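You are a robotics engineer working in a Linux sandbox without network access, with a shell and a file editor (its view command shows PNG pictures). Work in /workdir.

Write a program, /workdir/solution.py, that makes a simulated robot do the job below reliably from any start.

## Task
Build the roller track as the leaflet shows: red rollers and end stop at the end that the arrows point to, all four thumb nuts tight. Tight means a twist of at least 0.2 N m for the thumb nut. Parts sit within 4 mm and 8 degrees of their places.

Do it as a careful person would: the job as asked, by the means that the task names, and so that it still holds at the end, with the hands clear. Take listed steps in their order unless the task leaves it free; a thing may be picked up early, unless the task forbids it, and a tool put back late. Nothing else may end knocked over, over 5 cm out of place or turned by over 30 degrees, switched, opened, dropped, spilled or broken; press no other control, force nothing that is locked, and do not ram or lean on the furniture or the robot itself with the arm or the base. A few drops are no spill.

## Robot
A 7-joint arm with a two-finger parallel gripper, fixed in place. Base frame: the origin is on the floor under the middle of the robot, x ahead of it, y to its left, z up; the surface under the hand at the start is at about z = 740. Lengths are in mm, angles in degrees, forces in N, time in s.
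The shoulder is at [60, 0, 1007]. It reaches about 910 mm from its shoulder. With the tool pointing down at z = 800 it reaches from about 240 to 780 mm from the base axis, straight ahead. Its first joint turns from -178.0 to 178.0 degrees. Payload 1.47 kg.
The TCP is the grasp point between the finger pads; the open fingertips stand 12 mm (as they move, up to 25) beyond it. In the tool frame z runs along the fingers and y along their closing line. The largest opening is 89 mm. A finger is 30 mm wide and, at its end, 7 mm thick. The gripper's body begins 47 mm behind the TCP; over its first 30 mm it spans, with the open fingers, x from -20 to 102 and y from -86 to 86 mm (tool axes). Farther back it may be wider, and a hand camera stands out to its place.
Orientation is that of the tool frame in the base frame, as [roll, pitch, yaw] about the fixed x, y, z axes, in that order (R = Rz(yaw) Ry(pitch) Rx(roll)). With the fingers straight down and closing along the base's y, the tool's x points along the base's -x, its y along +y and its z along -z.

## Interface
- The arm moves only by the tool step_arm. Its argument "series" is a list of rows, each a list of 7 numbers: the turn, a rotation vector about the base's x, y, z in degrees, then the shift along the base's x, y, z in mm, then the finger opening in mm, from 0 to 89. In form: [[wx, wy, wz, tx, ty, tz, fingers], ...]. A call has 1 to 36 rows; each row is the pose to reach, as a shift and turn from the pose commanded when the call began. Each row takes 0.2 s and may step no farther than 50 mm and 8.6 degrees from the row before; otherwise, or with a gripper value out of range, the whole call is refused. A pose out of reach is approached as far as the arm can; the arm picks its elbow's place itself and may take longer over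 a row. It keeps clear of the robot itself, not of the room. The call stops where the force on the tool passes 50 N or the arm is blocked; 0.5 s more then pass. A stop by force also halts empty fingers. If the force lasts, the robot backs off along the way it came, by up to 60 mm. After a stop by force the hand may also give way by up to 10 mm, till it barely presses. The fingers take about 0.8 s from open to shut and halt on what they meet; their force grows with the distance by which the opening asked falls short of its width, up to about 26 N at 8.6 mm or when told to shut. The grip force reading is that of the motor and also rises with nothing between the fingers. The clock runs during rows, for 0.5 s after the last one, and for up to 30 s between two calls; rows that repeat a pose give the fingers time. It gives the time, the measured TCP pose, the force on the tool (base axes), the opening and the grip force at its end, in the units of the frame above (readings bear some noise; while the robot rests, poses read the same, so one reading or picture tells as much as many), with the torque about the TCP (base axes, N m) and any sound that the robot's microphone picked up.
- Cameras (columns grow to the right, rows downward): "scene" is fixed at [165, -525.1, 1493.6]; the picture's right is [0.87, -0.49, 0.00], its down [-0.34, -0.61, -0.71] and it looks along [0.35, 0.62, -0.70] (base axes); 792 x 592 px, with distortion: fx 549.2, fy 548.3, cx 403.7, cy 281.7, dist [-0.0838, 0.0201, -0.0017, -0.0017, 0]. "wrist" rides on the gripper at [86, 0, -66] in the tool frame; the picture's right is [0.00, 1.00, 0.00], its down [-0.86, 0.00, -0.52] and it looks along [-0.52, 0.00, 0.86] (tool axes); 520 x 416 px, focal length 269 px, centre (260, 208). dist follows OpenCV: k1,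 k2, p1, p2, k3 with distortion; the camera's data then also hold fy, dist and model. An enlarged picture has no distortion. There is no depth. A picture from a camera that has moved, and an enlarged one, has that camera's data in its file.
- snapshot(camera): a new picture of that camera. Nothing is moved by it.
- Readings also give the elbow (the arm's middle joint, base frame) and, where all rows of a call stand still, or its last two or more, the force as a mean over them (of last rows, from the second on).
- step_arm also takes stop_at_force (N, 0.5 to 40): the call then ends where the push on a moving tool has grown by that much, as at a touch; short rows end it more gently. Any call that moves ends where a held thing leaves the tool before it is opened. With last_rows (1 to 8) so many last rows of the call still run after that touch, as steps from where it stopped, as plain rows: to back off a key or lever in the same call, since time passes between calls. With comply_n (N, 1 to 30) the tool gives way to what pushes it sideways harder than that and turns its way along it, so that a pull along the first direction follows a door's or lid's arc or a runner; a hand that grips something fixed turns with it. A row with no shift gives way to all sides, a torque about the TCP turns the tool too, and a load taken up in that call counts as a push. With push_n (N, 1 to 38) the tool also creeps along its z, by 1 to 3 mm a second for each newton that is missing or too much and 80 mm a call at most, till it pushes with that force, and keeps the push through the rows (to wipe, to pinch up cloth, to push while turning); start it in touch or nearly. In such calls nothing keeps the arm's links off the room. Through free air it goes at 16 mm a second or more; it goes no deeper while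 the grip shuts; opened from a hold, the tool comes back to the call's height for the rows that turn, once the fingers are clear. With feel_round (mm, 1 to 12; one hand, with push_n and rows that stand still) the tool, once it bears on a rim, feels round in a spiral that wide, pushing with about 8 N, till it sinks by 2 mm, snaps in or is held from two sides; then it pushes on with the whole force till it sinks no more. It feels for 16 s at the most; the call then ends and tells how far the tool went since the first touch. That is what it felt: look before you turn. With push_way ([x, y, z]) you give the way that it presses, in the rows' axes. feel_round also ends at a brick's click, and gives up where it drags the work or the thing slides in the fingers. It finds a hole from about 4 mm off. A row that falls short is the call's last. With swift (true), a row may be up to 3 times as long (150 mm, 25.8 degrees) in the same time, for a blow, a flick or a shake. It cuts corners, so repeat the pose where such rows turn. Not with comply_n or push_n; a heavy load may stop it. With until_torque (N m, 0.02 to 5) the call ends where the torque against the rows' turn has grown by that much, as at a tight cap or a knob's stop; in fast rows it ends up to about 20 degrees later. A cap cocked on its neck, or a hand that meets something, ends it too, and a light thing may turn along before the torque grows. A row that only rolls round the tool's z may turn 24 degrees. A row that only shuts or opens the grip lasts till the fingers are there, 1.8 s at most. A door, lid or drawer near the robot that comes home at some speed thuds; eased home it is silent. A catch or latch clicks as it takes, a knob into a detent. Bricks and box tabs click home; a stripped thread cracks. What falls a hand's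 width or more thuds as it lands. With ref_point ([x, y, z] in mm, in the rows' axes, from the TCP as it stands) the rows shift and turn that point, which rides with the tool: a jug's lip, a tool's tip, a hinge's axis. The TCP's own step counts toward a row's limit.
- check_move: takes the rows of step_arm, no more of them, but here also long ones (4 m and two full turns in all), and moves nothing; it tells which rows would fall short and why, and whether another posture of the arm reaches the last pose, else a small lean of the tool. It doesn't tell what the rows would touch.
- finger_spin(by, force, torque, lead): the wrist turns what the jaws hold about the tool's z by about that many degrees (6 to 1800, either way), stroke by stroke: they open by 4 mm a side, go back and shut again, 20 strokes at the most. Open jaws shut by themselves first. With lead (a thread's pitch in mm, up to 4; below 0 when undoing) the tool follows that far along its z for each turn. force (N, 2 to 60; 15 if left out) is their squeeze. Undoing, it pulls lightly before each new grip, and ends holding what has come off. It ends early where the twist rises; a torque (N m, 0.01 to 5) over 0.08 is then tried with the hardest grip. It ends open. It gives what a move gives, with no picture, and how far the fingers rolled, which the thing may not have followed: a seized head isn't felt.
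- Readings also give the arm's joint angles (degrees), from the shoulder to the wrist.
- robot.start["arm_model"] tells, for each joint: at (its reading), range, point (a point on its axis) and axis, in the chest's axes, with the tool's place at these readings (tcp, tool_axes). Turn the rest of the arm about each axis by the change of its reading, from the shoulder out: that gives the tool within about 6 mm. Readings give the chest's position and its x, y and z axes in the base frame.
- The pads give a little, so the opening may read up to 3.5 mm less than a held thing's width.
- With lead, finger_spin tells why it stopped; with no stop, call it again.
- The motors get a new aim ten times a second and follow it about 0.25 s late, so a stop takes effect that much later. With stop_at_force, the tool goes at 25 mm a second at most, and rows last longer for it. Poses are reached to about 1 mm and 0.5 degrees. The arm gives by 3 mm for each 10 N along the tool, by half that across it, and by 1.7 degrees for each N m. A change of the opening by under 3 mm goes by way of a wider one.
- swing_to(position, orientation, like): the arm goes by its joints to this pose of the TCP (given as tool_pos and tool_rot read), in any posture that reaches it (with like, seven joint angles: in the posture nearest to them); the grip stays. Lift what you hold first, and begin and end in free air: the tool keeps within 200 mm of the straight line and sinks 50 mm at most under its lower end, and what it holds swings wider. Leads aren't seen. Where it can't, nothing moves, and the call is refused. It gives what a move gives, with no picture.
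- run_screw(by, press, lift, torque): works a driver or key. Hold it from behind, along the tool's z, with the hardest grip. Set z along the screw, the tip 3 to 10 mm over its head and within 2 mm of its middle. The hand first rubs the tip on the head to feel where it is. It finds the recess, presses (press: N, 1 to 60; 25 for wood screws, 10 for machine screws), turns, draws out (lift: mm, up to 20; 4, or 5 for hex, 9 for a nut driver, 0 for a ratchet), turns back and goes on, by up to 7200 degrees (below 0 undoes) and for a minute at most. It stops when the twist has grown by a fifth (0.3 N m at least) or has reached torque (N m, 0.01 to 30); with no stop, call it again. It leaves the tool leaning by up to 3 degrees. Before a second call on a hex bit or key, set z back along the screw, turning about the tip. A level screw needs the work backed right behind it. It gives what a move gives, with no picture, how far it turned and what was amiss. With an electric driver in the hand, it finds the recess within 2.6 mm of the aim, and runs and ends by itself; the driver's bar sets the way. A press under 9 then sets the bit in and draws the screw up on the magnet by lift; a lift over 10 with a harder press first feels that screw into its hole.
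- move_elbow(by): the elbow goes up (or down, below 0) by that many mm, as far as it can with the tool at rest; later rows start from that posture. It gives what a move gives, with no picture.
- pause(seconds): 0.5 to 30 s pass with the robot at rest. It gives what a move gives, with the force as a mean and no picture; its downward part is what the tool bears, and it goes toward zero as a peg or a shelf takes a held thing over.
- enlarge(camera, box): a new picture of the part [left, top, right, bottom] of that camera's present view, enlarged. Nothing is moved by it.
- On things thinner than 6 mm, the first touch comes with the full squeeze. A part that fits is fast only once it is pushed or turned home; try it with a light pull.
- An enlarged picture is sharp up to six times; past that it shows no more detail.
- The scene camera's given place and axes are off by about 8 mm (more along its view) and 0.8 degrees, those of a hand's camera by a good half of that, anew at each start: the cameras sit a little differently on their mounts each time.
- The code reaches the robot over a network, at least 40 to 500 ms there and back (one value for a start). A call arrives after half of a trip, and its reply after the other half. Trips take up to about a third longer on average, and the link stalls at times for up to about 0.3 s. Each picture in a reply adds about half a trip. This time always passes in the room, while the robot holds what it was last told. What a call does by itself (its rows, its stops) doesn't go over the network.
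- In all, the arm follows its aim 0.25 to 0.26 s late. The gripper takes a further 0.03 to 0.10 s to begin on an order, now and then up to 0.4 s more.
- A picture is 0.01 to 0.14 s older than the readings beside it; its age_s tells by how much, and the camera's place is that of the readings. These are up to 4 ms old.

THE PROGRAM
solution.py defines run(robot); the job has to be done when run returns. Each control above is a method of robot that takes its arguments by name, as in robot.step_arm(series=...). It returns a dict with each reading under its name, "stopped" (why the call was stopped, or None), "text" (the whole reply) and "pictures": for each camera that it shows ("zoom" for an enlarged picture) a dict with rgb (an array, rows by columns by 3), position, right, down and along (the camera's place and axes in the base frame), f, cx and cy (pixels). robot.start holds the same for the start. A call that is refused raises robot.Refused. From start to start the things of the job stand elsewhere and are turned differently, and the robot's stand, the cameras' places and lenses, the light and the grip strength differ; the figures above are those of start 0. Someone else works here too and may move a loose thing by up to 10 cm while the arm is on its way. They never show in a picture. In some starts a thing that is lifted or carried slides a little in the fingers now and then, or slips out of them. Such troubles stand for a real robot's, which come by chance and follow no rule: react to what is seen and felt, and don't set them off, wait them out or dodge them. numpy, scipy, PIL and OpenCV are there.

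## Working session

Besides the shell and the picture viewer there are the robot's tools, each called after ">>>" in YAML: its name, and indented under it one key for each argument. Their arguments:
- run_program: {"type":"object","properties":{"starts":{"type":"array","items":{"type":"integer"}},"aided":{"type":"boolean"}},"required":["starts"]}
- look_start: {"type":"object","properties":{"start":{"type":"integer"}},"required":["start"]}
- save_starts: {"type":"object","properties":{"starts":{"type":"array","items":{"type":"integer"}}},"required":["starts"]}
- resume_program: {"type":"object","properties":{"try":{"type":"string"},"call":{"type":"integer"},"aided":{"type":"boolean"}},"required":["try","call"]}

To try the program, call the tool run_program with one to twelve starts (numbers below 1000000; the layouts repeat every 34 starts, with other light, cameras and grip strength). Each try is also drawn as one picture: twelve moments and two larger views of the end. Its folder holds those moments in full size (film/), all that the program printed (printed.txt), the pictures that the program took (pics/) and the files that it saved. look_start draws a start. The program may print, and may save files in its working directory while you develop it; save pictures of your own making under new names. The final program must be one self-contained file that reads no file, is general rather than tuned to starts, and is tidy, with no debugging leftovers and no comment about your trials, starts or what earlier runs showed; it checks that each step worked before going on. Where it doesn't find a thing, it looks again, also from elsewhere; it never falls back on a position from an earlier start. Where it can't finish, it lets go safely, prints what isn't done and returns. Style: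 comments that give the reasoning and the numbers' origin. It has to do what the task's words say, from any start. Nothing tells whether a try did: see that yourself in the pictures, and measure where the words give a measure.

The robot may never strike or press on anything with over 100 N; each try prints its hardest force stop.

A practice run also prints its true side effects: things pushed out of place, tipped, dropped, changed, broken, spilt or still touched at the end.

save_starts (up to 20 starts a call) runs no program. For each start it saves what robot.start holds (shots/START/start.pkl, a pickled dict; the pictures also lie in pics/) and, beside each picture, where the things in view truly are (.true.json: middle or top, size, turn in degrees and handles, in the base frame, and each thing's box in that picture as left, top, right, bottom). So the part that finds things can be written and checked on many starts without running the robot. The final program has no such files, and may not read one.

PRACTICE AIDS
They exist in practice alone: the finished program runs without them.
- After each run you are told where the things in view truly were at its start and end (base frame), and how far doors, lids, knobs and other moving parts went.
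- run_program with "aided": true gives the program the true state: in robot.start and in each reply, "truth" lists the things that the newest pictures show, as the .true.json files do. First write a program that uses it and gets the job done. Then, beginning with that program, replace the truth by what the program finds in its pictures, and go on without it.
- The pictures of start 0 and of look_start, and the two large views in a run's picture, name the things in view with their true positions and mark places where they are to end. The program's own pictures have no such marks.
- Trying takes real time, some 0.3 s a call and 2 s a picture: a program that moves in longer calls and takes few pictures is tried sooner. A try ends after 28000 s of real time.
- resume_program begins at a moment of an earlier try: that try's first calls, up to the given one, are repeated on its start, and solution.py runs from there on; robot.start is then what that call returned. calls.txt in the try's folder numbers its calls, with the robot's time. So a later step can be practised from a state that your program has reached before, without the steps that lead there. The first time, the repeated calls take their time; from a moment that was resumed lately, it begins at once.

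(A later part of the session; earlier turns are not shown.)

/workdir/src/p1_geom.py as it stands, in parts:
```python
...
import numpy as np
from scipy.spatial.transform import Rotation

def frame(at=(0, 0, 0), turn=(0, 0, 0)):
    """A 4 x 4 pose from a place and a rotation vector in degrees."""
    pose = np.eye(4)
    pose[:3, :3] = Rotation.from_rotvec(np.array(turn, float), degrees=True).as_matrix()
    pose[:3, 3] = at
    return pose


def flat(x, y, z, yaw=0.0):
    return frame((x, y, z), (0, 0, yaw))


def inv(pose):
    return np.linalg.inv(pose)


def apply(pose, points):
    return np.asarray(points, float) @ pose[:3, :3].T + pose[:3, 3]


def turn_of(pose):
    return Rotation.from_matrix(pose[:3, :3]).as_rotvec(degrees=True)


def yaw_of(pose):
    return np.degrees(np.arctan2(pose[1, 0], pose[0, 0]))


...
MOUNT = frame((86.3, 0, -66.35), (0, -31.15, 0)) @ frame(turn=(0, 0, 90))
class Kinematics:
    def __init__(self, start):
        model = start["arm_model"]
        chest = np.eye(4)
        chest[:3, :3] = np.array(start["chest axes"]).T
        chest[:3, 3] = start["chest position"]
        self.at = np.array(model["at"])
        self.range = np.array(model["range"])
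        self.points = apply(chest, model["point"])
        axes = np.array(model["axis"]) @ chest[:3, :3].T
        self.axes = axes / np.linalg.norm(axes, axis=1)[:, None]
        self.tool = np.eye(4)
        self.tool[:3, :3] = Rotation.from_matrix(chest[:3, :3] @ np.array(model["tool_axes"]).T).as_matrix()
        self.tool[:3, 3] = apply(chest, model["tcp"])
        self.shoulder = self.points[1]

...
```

```bash
cd /workdir; cat > src/p2_shapes.py <<'EOF'
class Shape:
    """A part as the camera and the planner need it, in the part's own frame.

    Edge samples (point, tangent, tube radius) are fitted to pictures. Blocks and rods hide
    edges and are obstacles. Core points lie inside the part and must show its colour.
    """

    def __init__(self, name, colour):
        self.name, self.colour = name, colour
        self.edges = np.zeros((0, 7))
        self.blocks, self.rods = [], []

    def line(self, a, b, radius=0.0, spacing=4.0):
        a, b = np.array(a, float), np.array(b, float)
        length = np.linalg.norm(b - a)
        count = max(2, round(length / spacing))
        rows = [[*(a + (b - a) * (i + 1) / (count + 1)), *(b - a) / length, radius] for i in range(count)]
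        self.edges = np.vstack([self.edges, rows])

    def outline(self, x0, x1, y0, y1, z, spacing=4.0):
        corners = [(x0, y0, z), (x1, y0, z), (x1, y1, z), (x0, y1, z)]
        for i in range(4):
            self.line(corners[i - 1], corners[i], spacing=spacing)

    def ring(self, centre, radius, axis=2, count=24):
        u, v = np.eye(3)[(axis + 1) % 3], np.eye(3)[(axis + 2) % 3]
        t = np.arange(count)[:, None] * 2 * np.pi / count
        points = np.array(centre) + radius * (np.cos(t) * u + np.sin(t) * v)
        self.edges = np.vstack([self.edges, np.c_[points, np.cos(t) * v - np.sin(t) * u, np.zeros(count)]])

    def rod(self, a, b, radius, spacing=3.0):
        self.rods.append((np.array(a, float), np.array(b, float), radius))
        for side in (-1, 1):
            self.line(a, b, side * radius, spacing)

    def block(self, low, high, top=True, bottom=True, uprights=True, spacing=4.0):
        self.blocks.append((np.array(low, float), np.array(high, float)))
        for z, wanted in ((high[2], top), (low[2], bottom)):
            if wanted:
                self.outline(low[0], high[0], low[1], high[1], z, spacing)
        if uprights:
            for x in (low[0], high[0]):
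                for y in (low[1], high[1]):
                    self.line((x, y, low[2]), (x, y, high[2]))

    def finish(self, core):
        self.core = np.array(core, float)
        boxes = list(self.blocks)
        for a, b, radius in self.rods:
            across = radius * (a == b)
            boxes.append((np.minimum(a, b) - across, np.maximum(a, b) + across))
        self.boxes = np.array(boxes)
        self.low, self.high = self.boxes[:, 0].min(0), self.boxes[:, 1].max(0)
        self.hull = box_edges(self.low, self.high, 8)
        return self

    def contour(self, eye):
        """The edge points; a rod's two side lines depend on where it is seen from."""
        points, tangents, radii = self.edges[:, :3], self.edges[:, 3:6], self.edges[:, 6:]
        side = np.cross(tangents, points - eye)
        return points + radii * side / (np.linalg.norm(side, axis=1, keepdims=True) + 1e-9)

    def hides(self, points, eye, grow):
        """Which points lie behind this shape, grown by so many mm, as seen from the eye."""
        rays = eye - points
        hidden = np.zeros(len(points), bool)
        with np.errstate(all="ignore"):
            for low, high in self.blocks:
                a, b = (low - grow - points) / rays, (high + grow - points) / rays
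                hidden |= np.minimum(a, b).max(1).clip(0) < np.maximum(a, b).min(1).clip(max=1)
            for a, b, radius in self.rods:
                length = np.linalg.norm(b - a)
                axis = (b - a) / length
                start, speed = (points - a) @ axis, rays @ axis
                q, d = points - a - start[:, None] * axis, rays - speed[:, None] * axis
                dd, qd = (d * d).sum(1), (q * d).sum(1)
                root = np.sqrt(qd * qd - dd * ((q * q).sum(1) - (radius + grow) ** 2))
                t0, t1 = (-grow - start) / speed, (length + grow - start) / speed
                enter = np.maximum((-qd - root) / dd, np.minimum(t0, t1))
                leave = np.minimum((-qd + root) / dd, np.maximum(t0, t1))
                hidden |= enter.clip(0) < leave.clip(max=1)
        return hidden

    def distance(self, points):
        """Distance of each point from the shape, below zero inside it."""
        out = np.maximum(self.boxes[:, None, 0] - points, points - self.boxes[:, None, 1])
        return (np.linalg.norm(out.clip(0), axis=2) + out.max(2).clip(max=0)).min(0)


def grid(xs, ys, zs):
    return np.stack(np.meshgrid(xs, ys, zs, indexing="ij"), -1).reshape(-1, 3).astype(float)


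def box_edges(low, high, spacing):
    """Points along the twelve edges of a box."""
    ends = [(a, b) for a, b in zip(low, high)]
    lines = [np.linspace(a, b, int((b - a) / spacing) + 2) for a, b in ends]
    return np.vstack([grid(*[lines[j] if j == i else ends[j] for j in range(3)]) for i in range(3)])


def disc(radius, z):
    t = np.radians(np.arange(0, 360, 20))
    return np.c_[radius * np.cos(t), radius * np.sin(t), np.full(len(t), z)]


STUD_X, STUD_Y, STUD_TOP = 68.0, 47.0, 65.0
PLATE_TOP, RAIL_TOP, BAR_TOP = 10.0, 40.0, 56.0
NOTCH_PITCH, AXLE_HEIGHT, PEG_X = 34.0, 31.0, 148.0


def make_base():
    shape = Shape("track base", "grey")
    shape.block((-169.2, -74.4, 0), (169.2, 74.4, PLATE_TOP), bottom=False, uprights=False, spacing=6)
    for y in (-65.5, 65.5):
        shape.line((-60, y - 3, PLATE_TOP), (-60, y + 3, PLATE_TOP))
        for side in (-1, 1):
            shape.line((-60, y + 3 * side, PLATE_TOP), (30, y + 3 * side, PLATE_TOP))
            shape.line((30, y + 7.5 * side, PLATE_TOP), (60.7, y, PLATE_TOP))
            shape.line((30, y + 7.5 * side, PLATE_TOP), (30, y + 3 * side, PLATE_TOP))
            stud = (side * STUD_X, np.sign(y) * STUD_Y)
            shape.rod((*stud, PLATE_TOP), (*stud, STUD_TOP - 1), 4)
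            shape.ring((*stud, STUD_TOP), 2.9, count=10)
    return shape.finish(grid(np.arange(-160, 161, 10), np.arange(-55, 56, 11), [PLATE_TOP]))


def make_rail():
    shape = Shape("notched rail", "black")
    shape.block((-159.8, -8.9, 0), (159.8, 8.9, 18), top=False, uprights=False, spacing=6)
    cuts = [-159.8] + [(i - 3.5) * NOTCH_PITCH + side * 5 for i in range(8) for side in (-1, 1)] + [159.8]
    for x0, x1 in zip(cuts[::2], cuts[1::2]):
        shape.block((x0, -8.9, 0), (x1, 8.9, 29.8), bottom=False, uprights=False)
    for side in (-1, 1):
        shape.ring((side * STUD_X, 0, 29.8), 4.8)
        for y in (-8.9, 8.9):
            shape.line((side * 159.8, y, 0), (side * 159.8, y, 30))
    return shape.finish(grid(np.arange(-155, 156, 5), [-4, 4], [14]))


def make_bar():
    shape = Shape("guide bar", "blue")
    shape.block((-159.8, -8.75, 0), (159.8, 8.75, 15.9), spacing=5)
    for side in (-1, 1):
        shape.ring((side * STUD_X, 0, 15.9), 4.6)
        shape.rod((side * PEG_X, 0, 16), (side * PEG_X, 0, 26), 3.9, 2)
    return shape.finish(grid(np.arange(-155, 156, 5), [-4, 4], [8]))


def make_roller(name, colour):
    shape = Shape(name, colour)
    shape.rod((-35.5, 0, 0), (35.5, 0, 0), 11)
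    for side in (-1, 1):
        shape.ring((side * 35.4, 0, 0), 10.3, axis=0)
        shape.rod((side * 36, 0, 0), (side * 50.7, 0, 0), 3)
        shape.ring((side * 50.7, 0, 0), 2.7, axis=0, count=12)
    return shape.finish(grid(np.arange(-30, 31, 5), [-5, 0, 5], [0]))


def make_nut():
    shape = Shape("thumb nut", "brass")
    shape.rod((0, 0, 6), (0, 0, 15.9), 12.7, 2)
    shape.rod((0, 0, 0), (0, 0, 6), 8)
    shape.ring((0, 0, 15.9), 12.7, count=36)
    shape.ring((0, 0, 6), 12.7, count=36)
    shape.ring((0, 0, 15.9), 4.2, count=36)
    return shape.finish(disc(8.5, 13))


def make_sensor():
    shape = Shape("tray sensor", "yellow")
    shape.rod((0, 0, 10.3), (0, 0, 29.4), 11.9, 2)
    shape.rod((0, 0, 0), (0, 0, 10), 7.8)
    shape.ring((0, 0, 29.2), 11.7, count=36)
    shape.ring((0, 0, 10.5), 11.7, count=36)
    shape.ring((0, 0, 30), 2.7, count=16)
    return shape.finish(disc(7.5, 21))


def make_stop():
    shape = Shape("end stop", "orange")
    shape.block((-55.7, -9.8, 0), (55.7, 9.8, 19.7), spacing=3)
    shape.blocks.append((np.array([-28.0, -12, 3]), np.array([28.0, 12, 17])))
    return shape.finish(grid(np.arange(-50, 51, 5), [-5, 0, 5], [16]))


def make_bridge():
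    shape = Shape("sensor bridge", "white")
    shape.block((-55.8, -13.8, 40), (55.8, 13.8, 49.7), bottom=False, spacing=3)
    shape.ring((0, 0, 49.7), 8.6, count=32)
    for side in (-1, 1):
        shape.line((-38, side * 13.8, 40), (38, side * 13.8, 40))
        x0, x1 = sorted((side * 38.2, side * 55.8))
        shape.block((x0, -13.8, 0), (x1, 13.8, 40), top=False)
    core = grid(np.arange(-50, 51, 5), [-8, 0, 8], [48])
    return shape.finish(core[np.abs(core[:, 0]) > 12])


def make_leaflet():
    """An A3 sheet that leans back by 30 degrees; x runs along its foot, y away from the reader."""
    shape = Shape("leaflet", "paper")
    lean = np.tan(np.radians(30))
    shape.line((-210, 0, 0), (210, 0, 0), spacing=6)
    for x in (-210, 210):
        shape.line((x, 0, 0), (x, 120 * lean, 120))
    for z in range(0, 260, 20):
        shape.blocks.append((np.array([-210, z * lean + 3, z]), np.array([210, 190, z + 20.0])))
    return shape.finish([(x, z * lean, z) for x in range(-200, 201, 8) for z in (8, 14, 20, 26)])


BASE, RAIL, BAR, NUT = make_base(), make_rail(), make_bar(), make_nut()
PLAIN, BRAKE = make_roller("plain roller", "steel"), make_roller("red roller", "red")
SENSOR, STOP, BRIDGE, LEAFLET = make_sensor(), make_stop(), make_bridge(), make_leaflet()


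def fingertip(opening):
    """How far the fingertips stand beyond the TCP; they swing on links."""
    return np.interp(opening, (0, 20, 30, 40, 60, 75, 89), (24.5, 25.2, 24.9, 24.0, 21.2, 17.5, 12.3))


def hand_boxes(opening):
    """Finger, its rib and its links, for each side, in the tool frame."""
    inner, tip = opening / 2, fingertip(opening)
    one = np.array([[(-15, inner, tip - 42), (15, inner + 7, tip)],
                    [(-10, inner + 7, tip - 42), (10, inner + 13, tip - 19)],
                    [(-18, inner - 1, tip - 60), (18, inner + 22, tip - 40)],
                    [(-20, inner - 3, -80), (20, inner + 45, tip - 60)]])
    return np.vstack([one, np.sort(one * (1, -1, 1), axis=1)])
EOF
cat > src/p3_vision.py <<'EOF'
# Colours as ranges of (brightness, log red/green, log green/blue), all relative to the table top,
# which takes out the light and the camera's cast.
COLOURS = {
    "grey": [((0.5, 1.3), (-0.2, 0.02), (-0.35, -0.11))],
    "black": [((0.0, 0.58), (-0.2, 0.02), (-0.35, -0.04))],
    "blue": [((0.2, 1.5), (-1.5, -0.28), (-1.2, -0.35))],
    "red": [((0.2, 1.3), (0.5, 2.0), (-0.2, 0.2))],
    "orange": [((0.35, 1.5), (0.3, 0.85), (0.22, 1.0))],
    "yellow": [((0.4, 1.7), (-0.05, 0.28), (0.4, 2.0))],
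    "brass": [((0.25, 2.5), (-0.08, 0.35), (0.25, 2.0)), ((1.35, 2.5), (-0.12, 0.2), (-0.22, 0.25))],
    "white": [((1.05, 2.5), (-0.15, 0.03), (-0.3, -0.08))],
    "steel": [((0.62, 2.5), (-0.15, 0.1), (-0.3, -0.08))],
    "paper": [((1.0, 2.5), (-0.15, 0.03), (-0.3, -0.05))],
}


class View:
    """One picture of the hand camera, with the mount's error taken out."""

    def __init__(self, picture, opening, eyes):
        self.eyes = eyes
        self.rgb = cv2.GaussianBlur(picture["rgb"].astype(np.float32), (0, 0), 0.7)
        self.size = np.array(self.rgb.shape[1::-1])
        self.f, self.centre = picture["f"], np.array([picture["cx"], picture["cy"]]) - 0.5
        self.given = np.eye(4)
        self.given[:3, :3] = Rotation.from_matrix(np.c_[picture["right"], picture["down"], picture["along"]]).as_matrix()
        self.given[:3, 3] = picture["position"]
        self.tool = self.given @ inv(MOUNT)
        self.opening = opening
        self.cache = {}

    @property
    def camera(self):
        return self.given @ self.eyes.mount_error

    def project(self, points):
        local = apply(inv(self.camera), points)
        return local[..., :2] / local[..., 2:].clip(1) * self.f + self.centre

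    def sample(self, image, pixels, how=cv2.INTER_LINEAR):
        pixels = np.asarray(pixels, np.float32)
        rows = pixels.reshape(-1, pixels.shape[-2], 2)
        return cv2.remap(image, rows, None, how).reshape(pixels.shape[:-1] + image.shape[2:])

    def free(self):
        """1 where the picture shows the room, 0 at its border and on the fingers."""
        if "free" not in self.cache:
            mask = np.zeros(self.rgb.shape[:2], np.uint8)
            mask[4:-4, 4:-4] = 1
            margin = 1.0 if self.eyes.calibrated else 7.0
            for low, high in hand_boxes(self.opening):
                corners = self.project(apply(self.tool, grid(*zip(low - margin, high + margin))))
                cv2.fillConvexPoly(mask, cv2.convexHull(corners.astype(np.int32)), 0)
            self.cache["free"] = mask
        return self.cache["free"]

    def shows(self, points, others=()):
        """Which of these points are in sight, given other (shape, pose) things in the way."""
        seen = self.sample(self.free(), self.project(points), cv2.INTER_NEAREST) > 0
        for shape, pose in others:
            back = inv(pose)
            seen &= ~shape.hides(apply(back, points), apply(back, self.camera[:3, 3]), 1.0)
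        return seen

    def coloured(self, colour):
        """+1 where the picture has this colour, -1 where not, 0 where nothing is seen."""
        if "tones" not in self.cache:
            ratio = (self.rgb + 8) / (self.eyes.table_colour + 8)
            logs = np.log(ratio)
            self.cache["tones"] = ratio.mean(2), logs[..., 0] - logs[..., 1], logs[..., 1] - logs[..., 2]
        if colour not in self.cache:
            hit = np.any([np.all([(tone > low) & (tone < high) for tone, (low, high) in zip(self.cache["tones"], ranges)], 0)
                          for ranges in COLOURS[colour]], 0)
            self.cache[colour] = np.where(hit, 1, -1).astype(np.float32) * self.free()
        return self.cache[colour]

    def grain(self, blur):
        """Edge direction as a doubled angle, of length near 1 on any clear edge, dark or bright."""
        blur = max(0.6, round(blur * 2) / 2)
        if blur not in self.cache:
            smooth = cv2.GaussianBlur(self.rgb, (0, 0), blur)
            level = smooth.mean(2, keepdims=True) + 25
            gy, gx = (g / level for g in np.gradient(smooth, axis=(0, 1)))
            xx, yy, xy = (gx * gx).sum(2), (gy * gy).sum(2), (gx * gy).sum(2)
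            faint = (0.07 / np.hypot(blur, 1)) ** 2
            self.cache[blur] = (np.dstack([xx - yy, 2 * xy]) / (xx + yy + faint)[..., None]).astype(np.float32)
        return self.cache[blur]

    def edge_offsets(self, pixels, normals, reach):
        """Distance along each normal to the clearest near edge, and whether there is one."""
        steps = np.arange(-int(reach) - 3, int(reach) + 4)
        along = normals[:, ::-1] * (-1, 1)
        across = steps[None, :, None] * normals[:, None]
        profile = np.mean([self.sample(self.rgb, (pixels + side * along)[:, None] + across, cv2.INTER_CUBIC)
                           for side in (-1, 0, 1)], 0)
        slope = np.linalg.norm(profile[:, 2:] - profile[:, :-2], axis=2)
        contrast = (slope / (profile[:, 1:-1].mean(2) + 25))[:, 1:-1]
        peak = (slope[:, 1:-1] >= slope[:, 2:]) & (slope[:, 1:-1] > slope[:, :-2]) & (contrast > 0.05)
        score = peak * contrast.clip(max=0.5) ** 0.7 * np.exp(-0.5 * (steps[2:-2] / (0.6 * reach)) ** 2)
        rows, best = np.arange(len(pixels)), score.argmax(1)
        before, at, after = (slope[rows, best + i] for i in range(3))
        return steps[best + 2] + 0.5 * (before - after) / np.minimum(before - 2 * at + after, -1e-6), score[rows, best] > 0


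class Trace:
    """The edges of one shape that one view can see."""

    def __init__(self, view, shape, pose, others=()):
        self.view = view
        eye = apply(inv(pose), view.camera[:3, 3])
        points = shape.contour(eye)
        keep = view.shows(apply(pose, points), others)
        if shape is not LEAFLET:
            keep &= ~shape.hides(points, eye, -0.3)
        self.points, self.tangents = points[keep], shape.edges[keep, 3:6]

    def linear(self, pose):
        """Pixels, edge normals, pixels per mm, and how the pixels move with the part and the camera."""
        into = inv(self.view.camera) @ pose
        local = apply(into, self.points)
        depth = local[:, 2:].clip(1)
        scale = self.view.f / depth
        by_local = np.zeros((len(local), 2, 3))
        by_local[:, 0, 0] = by_local[:, 1, 1] = 1
        by_local[:, :, 2] = -local[:, :2] / depth
        by_local *= scale[..., None]
        by_shift = by_local @ into[:3, :3]
        by_part = np.concatenate([by_shift, np.radians(np.cross(self.points[:, None], by_shift))], 2)
        by_camera = -np.concatenate([by_local, np.radians(np.cross(local[:, None], by_local))], 2)
        tangents = np.einsum("nij,nj->ni", by_shift, self.tangents)
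        normals = tangents[:, ::-1] * (-1, 1) / (np.linalg.norm(tangents, axis=1, keepdims=True) + 1e-9)
        return local[:, :2] * scale + self.view.centre, normals, np.median(scale), by_part, by_camera

    def agreement(self, pose, moves, blur_mm):
        """Summed agreement of model and picture edges for each small move of the part."""
        pixels, normals, scale, by_part, _ = self.linear(pose)
        grain = self.view.sample(self.view.grain(blur_mm * scale), pixels + np.einsum("nij,mj->mni", by_part, moves))
        return grain[..., 0] @ (normals[:, 0] ** 2 - normals[:, 1] ** 2) + grain[..., 1] @ (2 * normals.prod(1))


def traces_of(views, shape, pose, others):
    return [t for t in (Trace(view, shape, pose, others) for view in views) if len(t.points) >= 8]


def moved(pose, move):
    return pose @ frame(move[:3], move[3:])


def search(views, shape, pose, spans, others=(), step=1.5):
    """The best pose on a grid of shifts (mm) and turns (degrees) about the part's own axes."""
    traces = traces_of(views, shape, pose, others)
    if not traces:
        return pose
    turn_step = np.degrees(1.3 * step / np.abs([shape.low, shape.high]).max())
    axes = [np.linspace(-span, span, 2 * int(np.ceil(span / size)) + 1)
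            for span, size in zip(spans, [step] * 3 + [turn_step] * 3)]
    moves = np.stack(np.meshgrid(*axes), -1).reshape(-1, 6)
    score = np.concatenate([sum(t.agreement(pose, some, 0.5 * step) for t in traces)
                            for some in np.array_split(moves, len(moves) // 2000 + 1)])
    return moved(pose, moves[score.argmax()])


def refine(views, shape, pose, freedom, others=(), reaches=(2.5, 1.5, 1.0, 0.7), mount_freedom=0.0):
    """Robust least squares of model edges on picture edges.

    Freedom is how far each of the part's six moves may be expected to go; mount_freedom the same
    for the camera on its mount. Reaches are the distances in mm within which edges are sought.
    """
    spread = np.maximum(np.r_[freedom, np.broadcast_to(mount_freedom, 6)], 1e-4)
    total = np.zeros(12)
    eyes = views[0].eyes
    for reach in reaches:
        rows, gaps, widths = [], [], []
        for trace in traces_of(views, shape, pose, others):
            pixels, normals, scale, by_part, by_camera = trace.linear(pose)
            width = max(reach * scale, 2.0)
            offsets, found = trace.view.edge_offsets(pixels, normals, width)
            # An edge is placed to about 0.4 pixels, and the model is true to about 0.2 mm.
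            noise = np.hypot(0.4, 0.2 * scale)
            rows.append(np.einsum("ni,nij->nj", normals, np.concatenate([by_part, by_camera], 2))[found] / noise)
            gaps.append(offsets[found] / noise)
            widths.append(np.full(found.sum(), 0.4 * width / noise))
        if not rows:
            break
        rows, gaps, widths = np.vstack(rows), np.concatenate(gaps), np.concatenate(widths)
        step = np.zeros(12)
        for _ in range(5):
            # Neighbouring samples share their errors, so ten count as one.
            weights = 0.1 / (1 + ((gaps - rows @ step) / widths) ** 2) ** 2
            step = np.linalg.solve(rows.T @ (weights[:, None] * rows) + np.diag(spread ** -2.0),
                                   rows.T @ (weights * gaps) - total / spread ** 2)
        total += step
        pose = moved(pose, step[:6])
        if np.any(mount_freedom):
            eyes.mount_error = moved(eyes.mount_error, step[6:])
    return pose


def judge(views, shape, pose, others=()):
    """How well edges and colour agree with the part being there (each up to 1), and the share in sight."""
    traces = traces_of(views, shape, pose, others)
    core = apply(pose, shape.core)
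    seen = np.array([view.shows(core, others) for view in views])
    if not traces or not seen.any():
        return 0.0, 0.0, 0.0
    edges = sum(t.agreement(pose, np.zeros((1, 6)), 0.3)[0] for t in traces) / sum(len(t.points) for t in traces)
    colours = np.array([view.sample(view.coloured(shape.colour), view.project(core)) for view in views])
    return float(edges), float((colours[seen] > 0).mean()), float(seen.any(0).mean())


def blobs(views, shape, rest, centre, radius, most):
    """Poses, best first, at which the part's outline covers its colour and little else.

    Rest is the part's pose lying at the origin's x and y. The pictures are mapped onto the level of
    the part's middle, where its outline has its true size.
    """
    cell = 3.0
    core = apply(rest, shape.core)
    xs, ys = (np.arange(c - radius, c + radius, cell) for c in centre[:2])
    plane = grid(xs, ys, [core[:, 2].mean()]).reshape(len(xs), len(ys), 3)
    maps = np.array([view.sample(view.coloured(shape.colour), view.project(plane)) for view in views])
    level = maps.sum(0) / np.maximum(np.abs(maps).sum(0), 1)
    corners = apply(rest, shape.hull if shape is not LEAFLET else grid([-210, 210], [0, 60], [0]))[:, :2]
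    low, high = corners.min(0), corners.max(0)
    if shape in (PLAIN, BRAKE):
        low[0], high[0] = -36, 36
    half = int(np.linalg.norm(np.maximum(-low, high) + 14) / cell) + 1
    cells = grid(*[np.arange(-half, half + 1) * cell] * 2, [0])
    if shape is LEAFLET:
        yaws = np.arange(-126, -53, 3)
    elif shape in (NUT, SENSOR) and abs(rest[2, 2]) > 0.9:
        yaws = [0]
    else:
        yaws = np.arange(0, 180, 2.5 if high[0] > 100 else 6)
    scores = []
    for yaw in yaws:
        local = apply(flat(0, 0, 0, -yaw), cells)[:, :2]
        outside = np.maximum(low - local, local - high).max(1)
        if len(yaws) == 1:
            outside = np.linalg.norm(local, axis=1) - high[0]
        inner, outer = outside < -1.5, (outside > 5) & (outside < 14)
        if shape is LEAFLET:
            outer &= local[:, 1] < 15
        kernel = (inner / inner.sum() - outer / outer.sum()) / 2
        scores.append(cv2.filter2D(level, -1, kernel.reshape(2 * half + 1, -1), borderType=cv2.BORDER_CONSTANT))
    scores = np.array(scores)
    best, which = scores.max(0), scores.argmax(0)
    poses = []
    while len(poses) < most and best.max() > 0.25:
        i, j = np.unravel_index(best.argmax(), best.shape)
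        spot = flat(xs[i], ys[j], 0, yaws[which[i, j]])
        poses.append(spot @ rest)
        near = np.abs(apply(inv(spot), plane)[..., :2])
        best[(near < (0.8 * (high - low)).clip(20)).all(2)] = 0
    return poses


class Eyes:
    def __init__(self):
        self.mount_error = np.eye(4)
        self.calibrated = False
        self.table_colour = None

    def learn_table_colour(self, views, table):
        """The table is the commonest colour on the work surface in front of the robot."""
        points = grid(np.arange(400, 760, 6), np.arange(-450, 450, 6), [table])
        colours = np.vstack([view.sample(view.rgb, view.project(points))[view.shows(points)] for view in views])
        tones = -np.diff(np.log(colours + 8), axis=1)
        counts, a, b = np.histogram2d(*tones.T, bins=np.arange(-1, 1, 0.02))
        i, j = np.unravel_index(cv2.GaussianBlur(counts, (0, 0), 1).argmax(), counts.shape)
        self.table_colour = np.median(colours[np.linalg.norm(tones - (a[i] + 0.01, b[j] + 0.01), axis=1) < 0.04], 0)
EOF
cat > dev/build.py <<'EOF'
import glob
src='\n\n'.join(open(f).read().rstrip()+'\n' for f in sorted(glob.glob('/workdir/src/p*.py')))
open('/workdir/dev/core.py','w').write(src)
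EOF
cat > dev/vis.py <<'EOF'
import cv2,numpy as np
from core import *
def overlay(view,things,k=1):
    im=cv2.resize(view.rgb.clip(0,255).astype('u1'),None,fx=k,fy=k,interpolation=cv2.INTER_CUBIC)
    for sh,pose in things:
        t=Trace(view,sh,pose)
        if len(t.points):
            for q in view.project(apply(pose,t.points)): cv2.circle(im,tuple(np.int32(((q+.5)*k-.5)*8)),5,(255,0,255),-1,cv2.LINE_AA,3)
    return im
def sheet(ims,name='/tmp/z.png',cols=3):
    ims=list(ims)
    while len(ims)%cols: ims.append(ims[0]*0)
    cv2.imwrite(name,np.vstack([np.hstack(ims[i:i+cols]) for i in range(0,len(ims),cols)])[...,::-1])
EOF
python3 dev/build.py; cat > /tmp/t6.py <<'EOF'
import sys; sys.path[:0]=['/workdir/dev']
from vis import *
import pickle,time
np.set_printoptions(precision=2,suppress=True,linewidth=200)
names={'red roller':'brake roller'}
ims=[]
for s in map(int,sys.argv[1:]):
    L=pickle.load(open(f'/workdir/runs/005_start{s}/log.pkl','rb'));T=L.pop();E=Eyes()
    V=[View(p,p['grip'],E) for p in L];S=V[:3];E.learn_table_colour(S,740);t0=time.time()
    c=blobs(S,BASE,flat(0,0,740),(560,0),500,2);P=c[0]
    P=search(S,BASE,P,(15,15,0,0,0,3),step=3)
    a=[search(S,BASE,Q,(6,6,0,0,0,1),step=2) for Q in(P,P@flat(0,0,0,180))];j=[judge(S,BASE,Q) for Q in a];P=a[int(j[1][0]>j[0][0])]
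    P=refine(S,BASE,P,(9,9,0,0,0,3),reaches=(8,5,3))
    P=refine(V[3:],BASE,P,(9,9,3,.0,.0,3),reaches=(9,9,6,6,4,2.5,1.5,1,.7,.7),mount_freedom=(5,5,5,.6,.6,.6));E.calibrated=True
    for v in V:v.cache.clear()
    print(s,E.table_colour,np.array(j).ravel(),P[:3,3],yaw_of(P),'he',E.mount_error[:3,3],turn_of(E.mount_error),np.array(judge(V[3:],BASE,P)),round(time.time()-t0,1))
    found=[(BASE,P)]
    for sh,n,z in((LEAFLET,2,0),(RAIL,4,0),(BAR,4,0),(BRAKE,4,19),(PLAIN,9,19),(STOP,3,0),(BRIDGE,3,0),(SENSOR,7,0),(NUT,8,0)):
        t0=time.time();o=[]
        for Q in blobs(S,sh,flat(0,0,740+z),(600,0),620,n):
            Q=search(S,sh,Q,(15 if sh.high[0]>100 else 9,12 if sh is LEAFLET else 7,0,0,0,0 if sh in(NUT,SENSOR) else 2 if sh.high[0]>100 else 6),step=2)
            Q=refine(S,sh,Q,(5,5,0,0,0,0 if sh in(NUT,SENSOR) else 3));j=judge(S,sh,Q)
            d=min([np.linalg.norm(Q[:2,3]-t['centre'][:2]) for t in T if t['name']==names.get(sh.name,sh.name)]+[99])
            o.append('%.0f:%.2f/%.2f'%(d,*j[:2]))
            if j[0]>.3 and j[1]>.6: found.append((sh,Q))
        print('  ',sh.name[:8],round(time.time()-t0,1),' '.join(o))
    ims+=[overlay(v,found) for v in S]
sheet(ims[:9])
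EOF
python3 /tmp/t6.py 3 9 18 1 6 12
```

```text
3 [142.55 133.57 112.45] [0.5  0.99 1.   0.46 0.99 1.  ] [648.46 136.29 740.32] 99.79923216302814 he [ 1.96  0.75 -1.79] [ 0.11 -0.17  0.08] [0.63 0.99 1.  ] 3.5
   leaflet 1.0 99:0.82/0.94 99:0.05/0.01
   notched  2.8 1:0.83/0.99 34:0.64/0.98 99:0.11/0.29
   guide ba 2.5 1:0.85/0.99 1:0.88/1.00 99:0.18/0.82
   red roll 1.2 1:0.61/1.00 1:0.58/1.00 99:0.03/0.50 99:0.09/0.39
   plain ro 1.3 1:0.62/1.00 1:0.60/1.00 1:0.63/1.00 1:0.59/1.00 0:0.57/1.00 1:0.59/0.95 99:0.27/0.91 99:0.30/1.00 99:0.21/1.00
   end stop 1.2 1:0.77/0.98 99:-0.03/0.00 99:0.12/0.00
   sensor b 1.3 0:0.72/1.00 99:0.15/0.99 99:0.04/0.67
   tray sen 0.2 1:0.65/1.00 55:0.47/0.75 99:0.49/0.75 99:0.62/0.89 99:0.49/1.00 99:0.09/0.44 99:0.15/0.39
   thumb nu 0.2 99:0.84/1.00 0:0.79/1.00 83:0.84/1.00 99:0.34/0.91 99:0.81/1.00 99:0.36/1.00 99:0.20/0.50 99:0.38/1.00
9 [147.78 137.64 115.72] [0.44 1.   1.   0.47 1.   1.  ] [ 521.97 -112.44  740.66] -91.18420532658867 he [-1.78 -1.46 -3.44] [-0.27 -0.28 -0.19] [0.58 1.   1.  ] 2.9
   leaflet 1.0 99:0.79/0.97 99:0.25/0.88
   notched  2.8 1:0.75/1.00 1:0.78/0.97 99:0.18/0.85 99:0.12/0.34
   guide ba 2.6 1:0.82/1.00 1:0.84/1.00
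   red roll 1.2 0:0.47/1.00 4:0.40/1.00 99:0.07/0.49 27:0.04/0.75
   plain ro 1.3 0:0.45/1.00 0:0.54/1.00 1:0.51/1.00 4:0.45/1.00 99:0.17/1.00 99:0.34/0.92 99:0.27/1.00 99:0.23/1.00 99:0.06/0.90
   end stop 1.2 99:0.14/0.38 99:-0.00/0.00 99:0.28/0.30
   sensor b 1.3 99:0.15/1.00 99:0.26/0.98 1:0.57/1.00
   tray sen 0.2 0:0.73/1.00 99:0.27/0.76 99:0.78/1.00 99:0.29/0.58 99:0.27/0.44 65:0.24/0.36 99:0.14/0.36
   thumb nu 0.2 99:0.72/1.00 99:0.48/0.89 99:0.70/1.00 99:0.71/1.00 99:0.15/0.89 99:0.74/1.00 99:0.16/1.00 99:0.13/1.00
18 [166.81 157.4  129.24] [0.41 0.99 1.   0.43 0.99 1.  ] [613.12  33.15 739.94] -87.17963888919927 he [-1.76  0.85 -7.13] [ 0.32 -0.08 -0.05] [0.63 0.99 1.  ] 2.9
   leaflet 1.0 99:0.80/0.97 99:0.18/0.85
   notched  2.8 1:0.83/0.99 2:0.73/0.91 99:0.09/0.29
   guide ba 3.5 2:0.86/1.00 1:0.89/1.00 99:0.15/0.37
   red roll 1.2 1:0.52/1.00 1:0.50/1.00 99:0.11/0.47 99:0.23/0.00
   plain ro 1.3 1:0.59/1.00 1:0.56/1.00 1:0.54/1.00 1:0.54/1.00 1:0.52/1.00 1:0.52/1.00 99:0.13/1.00 99:0.23/1.00 99:0.30/1.00
   end stop 1.2 1:0.78/0.96 99:0.21/0.33 99:0.00/0.00
   sensor b 1.3 1:0.53/1.00 99:0.17/0.98 99:0.19/0.95
   tray sen 0.2 1:0.68/1.00 99:0.36/1.00 99:0.28/0.74 99:0.47/0.53 99:0.33/0.44 53:0.41/0.53 99:0.09/0.28
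   thumb nu 0.2 99:0.40/1.00 99:0.76/1.00 99:0.82/1.00 99:0.81/1.00 99:0.34/1.00 99:0.20/1.00 99:0.14/0.64 99:0.05/1.00
1 [153.56 148.53 127.57] [0.5  0.99 1.   0.53 0.99 1.  ] [711.21  -5.16 730.8 ] -96.91523239042395 he [-1.5   1.02  6.94] [-0.18  0.16  0.16] [0.42 0.97 1.  ] 2.9
   leaflet 0.9 99:0.90/0.95 99:0.10/0.05
   notched  2.6 4:0.35/0.98 3:0.32/0.98
   guide ba 2.6 3:0.46/1.00 4:0.42/1.00
   red roll 1.1 2:0.44/1.00 2:0.48/1.00 99:0.01/0.59 99:0.13/0.41
   plain ro 1.3 1:0.51/1.00 2:0.49/1.00 4:0.44/1.00 2:0.50/1.00 2:0.51/1.00 3:0.51/1.00 99:0.21/0.91 99:0.23/0.91 99:0.15/0.92
   end stop 1.2 5:0.66/0.97 99:0.31/0.33 99:-0.02/0.00
   sensor b 1.3 4:0.69/0.97 99:0.19/0.93 99:0.16/0.91
   tray sen 0.2 4:0.38/1.00 99:0.42/1.00 99:0.29/0.67 79:0.29/0.61 85:0.23/0.56 99:0.34/0.50 99:0.04/0.15
   thumb nu 0.3 99:0.48/0.98 99:0.56/0.83 99:0.52/0.72 99:0.42/0.85 99:0.39/0.82 99:0.09/0.50 99:0.41/1.00 99:0.29/1.00
6 [135.95 133.12 117.68] [0.44 0.99 1.   0.45 0.99 1.  ] [598.8  -68.97 744.16] -94.31551918486798 he [ 0.62 -2.17 -4.64] [ 0.48 -0.43 -1.09] [0.4  0.98 1.  ] 2.8
   leaflet 1.0 99:0.64/0.98 99:0.24/0.86
   notched  2.7 5:0.68/0.95 6:0.66/0.89
   guide ba 2.9 7:0.72/1.00 7:0.72/1.00 99:0.13/0.29
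   red roll 1.1 4:0.46/1.00 6:0.40/1.00 99:0.01/0.56 99:0.01/0.00
   plain ro 1.3 4:0.41/0.97 3:0.42/0.99 2:0.48/0.99 4:0.41/1.00 5:0.41/0.97 19:0.34/1.00 99:0.20/0.94 99:0.19/0.99 99:0.16/1.00
   end stop 1.2 7:0.74/0.99 99:0.25/0.25 99:0.20/0.00
   sensor b 1.3 9:0.33/0.94 99:0.16/1.00 99:0.21/0.99
   tray sen 0.2 9:0.42/0.89 92:0.45/0.89 99:0.28/1.00 99:0.43/0.61 57:0.35/0.54 99:0.10/0.41 99:0.11/0.42
   thumb nu 0.3 99:0.55/0.92 99:0.53/0.89 99:0.48/0.91 99:0.24/0.50 99:0.43/0.81 99:0.31/1.00 99:0.32/0.91 99:0.14/1.00
12 [172.83 165.12 135.23] [0.42 0.98 1.   0.44 0.99 1.  ] [726.61  15.72 743.79] -98.6442903990526 he [1.52 2.58 0.42] [ 1.14  0.54 -0.84] [0.33 0.98 1.  ] 2.7
   leaflet 1.0 99:0.55/0.94 99:0.08/0.05
   notched  2.6 3:0.74/0.92 3:0.75/0.98
   guide ba 2.6 3:0.78/1.00 4:0.80/1.00 99:0.30/0.65
   red roll 1.2 3:0.53/1.00 1:0.49/1.00 99:-0.01/0.00 99:0.01/0.35
   plain ro 1.3 3:0.52/1.00 2:0.55/1.00 2:0.55/1.00 6:0.50/1.00 3:0.39/0.97 3:0.53/1.00 99:0.15/0.87 99:0.18/1.00 99:0.26/1.00
   end stop 1.2 4:0.76/0.98 99:0.28/0.06 99:0.01/0.00
   sensor b 1.3 1:0.49/0.99 99:0.13/0.90 99:0.05/0.85
   tray sen 0.2 3:0.58/0.96 97:0.59/0.86 99:0.51/1.00 51:0.37/0.85 99:0.53/0.53 99:0.07/0.35 99:0.00/0.00
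   thumb nu 0.2 4:0.69/1.00 3:0.81/1.00 4:0.69/1.00 4:0.81/1.00 49:0.40/0.91 99:0.05/0.75 99:0.38/1.00 99:0.34/1.00
```

```bash
cd /workdir; python3 - <<'EOF'
import re
s=open('src/p3_vision.py').read()
s=s.replace('''    def __init__(self, view, shape, pose, others=()):
        self.view = view
        eye = apply(inv(pose), view.camera[:3, 3])
        points = shape.contour(eye)
        keep = view.shows(apply(pose, points), others)
        if shape is not LEAFLET:
            keep &= ~shape.hides(points, eye, -0.3)
        self.points, self.tangents = points[keep], shape.edges[keep, 3:6]
''','''    def __init__(self, view, shape, pose, others=(), offset=np.eye(4)):
        self.view = view
        eye = apply(inv(pose @ offset), view.camera[:3, 3])
        points = shape.contour(eye)
        keep = view.shows(apply(pose @ offset, points), others)
        if shape is not LEAFLET:
            keep &= ~shape.hides(points, eye, -0.3)
        self.points, self.tangents = apply(offset, points[keep]), shape.edges[keep, 3:6] @ offset[:3, :3].T
''')
s=s.replace('''    return [t for t in (Trace(view, shape, pose, others) for view in views) if len(t.points) >= 8]
''','''    """The traces of a shape, or of a rigid group given as a list of (shape, offset)."""
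    group = shape if isinstance(shape, list) else [(shape, np.eye(4))]
    traces = []
    for i, (member, offset) in enumerate(group):
        rest = list(others) + [(other, pose @ place) for j, (other, place) in enumerate(group) if j != i]
        traces += [Trace(view, member, pose, rest, offset) for view in views]
    return [trace for trace in traces if len(trace.points) >= 8]
''')
s=s.replace("turn_step = np.degrees(1.3 * step / np.abs([shape.low, shape.high]).max())","turn_step = np.degrees(1.3 * step / max(np.abs(t.points).max() for t in traces))")
s=s.replace('''        seen = self.sample(self.free(), self.project(points), cv2.INTER_NEAREST) > 0
        for shape, pose in others:
            back = inv(pose)
            seen &= ~shape.hides(apply(back, points), apply(back, self.camera[:3, 3]), 1.0)
        return seen
''','''        pixels = self.project(points)
        seen = self.sample(self.free(), pixels, cv2.INTER_NEAREST) > 0
        for shape, pose in others:
            corners = self.project(apply(pose, grid(*zip(shape.low - 1, shape.high + 1))))
            behind = seen & (pixels > corners.min(0)).all(1) & (pixels < corners.max(0)).all(1)
            if behind.any():
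                back = inv(pose)
                seen[behind] = ~shape.hides(apply(back, points[behind]), apply(back, self.camera[:3, 3]), 1.0)
        return seen
''')
s+='''
    def calibrate(self, views, base):
        """Finds the camera's error on its mount, and the base's pose, from views of the base.

        The error shifts the base by up to 15 mm in a picture, more than lies between neighbouring
        edges. So each view is first fitted alone, and these fits give the start for the joint one.
        """
        marks = grid([-120, 0, 120], [-60, 60], [PLATE_TOP])
        seen = []
        for view in views:
            alone = search([view], BASE, base, (18, 18, 12, 0, 0, 2), step=3)
            alone = refine([view], BASE, alone, (5, 5, 5, 1, 1, 1), reaches=(4, 3, 2, 1.5))
            seen.append(view.project(apply(alone, marks)))

        def misfit(x):
            self.mount_error = frame(x[4:7], x[7:])
            points = apply(base @ flat(*x[:4]), marks)
            gaps = [(view.project(points) - pixels).ravel() * 250 / view.f for view, pixels in zip(views, seen)]
            return np.r_[np.concatenate(gaps), x[2] / 3, x[4:] / MOUNT_SPREAD]

        x = least_squares(misfit, np.zeros(10), loss="soft_l1", diff_step=None).x
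        self.mount_error = frame(x[4:7], x[7:])
        base = refine(views, BASE, base @ flat(*x[:4]), (5, 5, 1, 0, 0, 1), reaches=(2.5, 2, 1.5, 1, 0.7, 0.7),
                      mount_freedom=MOUNT_SPREAD)
        return base
'''
s=s.replace("class View:","MOUNT_SPREAD = np.array([4, 4, 5, 0.5, 0.5, 0.5])\n\n\nclass View:",1).replace(', diff_step=None','')
open('src/p3_vision.py','w').write(s)
s=open('src/p1_geom.py').read()
s=s.replace("from scipy.spatial","from scipy.optimize import least_squares\nfrom scipy.spatial")
open('src/p1_geom.py','w').write(s)
EOF
python3 dev/build.py; cat > /tmp/t7.py <<'EOF'
import sys; sys.path[:0]=['/workdir/dev']
from vis import *
import pickle,time
np.set_printoptions(precision=2,suppress=True,linewidth=200)
for s in map(int,sys.argv[1:]):
    L=pickle.load(open(f'/workdir/runs/005_start{s}/log.pkl','rb'));T=L.pop()
    b=[t for t in T if t['name']=='track base'][0]
    for sel in (slice(3,None),slice(3,None,2),slice(4,None,2)):
        E=Eyes();V=[View(p,p['grip'],E) for p in L];E.learn_table_colour(V[:3],740);t0=time.time()
        P=E.calibrate(V[sel],flat(b['centre'][0]+4,b['centre'][1]-4,740,b['yaw']+.5))
        print(s,P[:3,3]-b['centre']+(0,0,32),round(yaw_of(P),2),'he',E.mount_error[:3,3],turn_of(E.mount_error),'tip',apply(MOUNT@inv(MOUNT@E.mount_error),[0,0,20]),np.array([judge([v],BASE,P)[0] for v in V[3:]]),round(time.time()-t0,1))
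EOF
python3 /tmp/t7.py 3 9 18 1 6 12
```

```text
3 [-0.53  0.29  0.31] 99.79 he [ 1.96  0.74 -1.78] [ 0.11 -0.17  0.09] tip [-0.47 -1.55 21.74] [0.57 0.65 0.57 0.63 0.64 0.72 0.69 0.64 0.54 0.64] 2.9
3 [-0.54  0.27  0.12] 99.83 he [ 1.76  0.59 -1.66] [ 0.08 -0.13  0.06] tip [-0.48 -1.45 21.6 ] [0.57 0.65 0.58 0.62 0.64 0.72 0.69 0.64 0.54 0.65] 1.1
3 [-0.52  0.28  0.41] 99.75 he [ 2.12  0.85 -1.83] [ 0.14 -0.2   0.13] tip [-0.44 -1.63 21.8 ] [0.56 0.65 0.56 0.63 0.64 0.72 0.69 0.64 0.54 0.64] 0.9
9 [-0.03  0.56  0.67] -91.18 he [-1.78 -1.46 -3.45] [-0.27 -0.28 -0.2 ] tip [-2.62  2.28 22.61] [0.49 0.62 0.59 0.64 0.56 0.68 0.61 0.65 0.48 0.5 ] 1.6
9 [-0.07  0.58  0.69] -91.24 he [-1.64 -1.38 -3.52] [-0.26 -0.31 -0.15] tip [-2.6   2.23 22.69] [0.49 0.63 0.59 0.64 0.56 0.63 0.61 0.66 0.48 0.5 ] 1.0
9 [-0.01  0.55  0.69] -91.14 he [-1.87 -1.48 -3.41] [-0.27 -0.27 -0.23] tip [-2.62  2.31 22.56] [0.5  0.63 0.59 0.64 0.52 0.68 0.61 0.65 0.48 0.5 ] 0.9
18 [-0.89  0.15 -0.05] -87.17 he [-1.76  0.87 -7.14] [ 0.32 -0.08 -0.06] tip [-3.47  1.9  26.05] [0.55 0.68 0.6  0.66 0.63 0.71 0.68 0.66 0.53 0.62] 1.5
18 [-0.9   0.09 -0.32] -87.16 he [-1.92  0.72 -6.95] [ 0.31 -0.04 -0.08] tip [-3.48  1.97 25.84] [0.55 0.67 0.61 0.69 0.63 0.71 0.68 0.66 0.53 0.61] 1.0
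18 [-0.87  0.18  0.06] -87.17 he [-1.67  0.89 -7.2 ] [ 0.32 -0.1  -0.06] tip [-3.48  1.86 26.12] [0.54 0.68 0.62 0.66 0.63 0.71 0.68 0.66 0.52 0.62] 0.9
1 [-0.18 -0.61  0.4 ] -96.63 he [ 0.29  4.03 -2.6 ] [-0.06  0.33 -0.12] tip [ 2.21 -1.05 24.4 ] [0.61 0.74 0.71 0.71 0.61 0.7  0.7  0.75 0.58 0.66] 1.5
1 [-0.22 -0.68  0.26] -96.83 he [ 0.52  3.91 -2.57] [-0.08  0.28  0.07] tip [ 2.15 -1.08 24.34] [0.62 0.72 0.71 0.7  0.62 0.69 0.69 0.75 0.58 0.64] 0.9
1 [-0.16 -0.58  0.43] -96.51 he [ 0.17  3.98 -2.59] [-0.08  0.36 -0.23] tip [ 2.2  -1.03 24.39] [0.6  0.74 0.7  0.72 0.61 0.7  0.7  0.75 0.56 0.65] 0.9
6 [ 0.07 -0.69  0.2 ] -95.12 he [-3.79 -4.53 -0.66] [ 0.6  -0.16 -0.23] tip [-5.11  3.98 17.24] [0.54 0.68 0.65 0.67 0.65 0.7  0.64 0.65 0.52 0.54] 1.5
6 [ 0.04 -0.67  0.14] -95.2 he [-3.67 -4.43 -0.62] [ 0.62 -0.19 -0.14] tip [-5.03  3.98 17.24] [0.54 0.7  0.65 0.68 0.65 0.63 0.65 0.66 0.52 0.57] 1.0
6 [ 0.07 -0.72  0.41] -94.96 he [-3.86 -4.78 -0.81] [ 0.55 -0.14 -0.42] tip [-5.34  3.9  17.32] [0.58 0.69 0.67 0.68 0.58 0.7  0.62 0.61 0.55 0.54] 0.9
12 [ 0.65 -0.53 -0.03] -98.77 he [ 3.73 -5.56  2.06] [ 0.3   0.1  -0.71] tip [-4.08 -4.36 14.91] [0.66 0.69 0.63 0.68 0.65 0.67 0.58 0.62] 1.2
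12 [ 0.58 -0.55  0.01] -98.96 he [ 4.03 -5.5   1.99] [ 0.31  0.03 -0.5 ] tip [-4.08 -4.39 14.99] [0.65 0.68 0.64 0.68 0.65 0.68 0.58 0.64] 0.8
12 [ 0.69 -0.52 -0.01] -98.74 he [ 3.6  -5.61  2.06] [ 0.3   0.13 -0.74] tip [-4.11 -4.31 14.88] [0.64 0.69 0.62 0.68 0.64 0.67 0.59 0.62] 0.7
```

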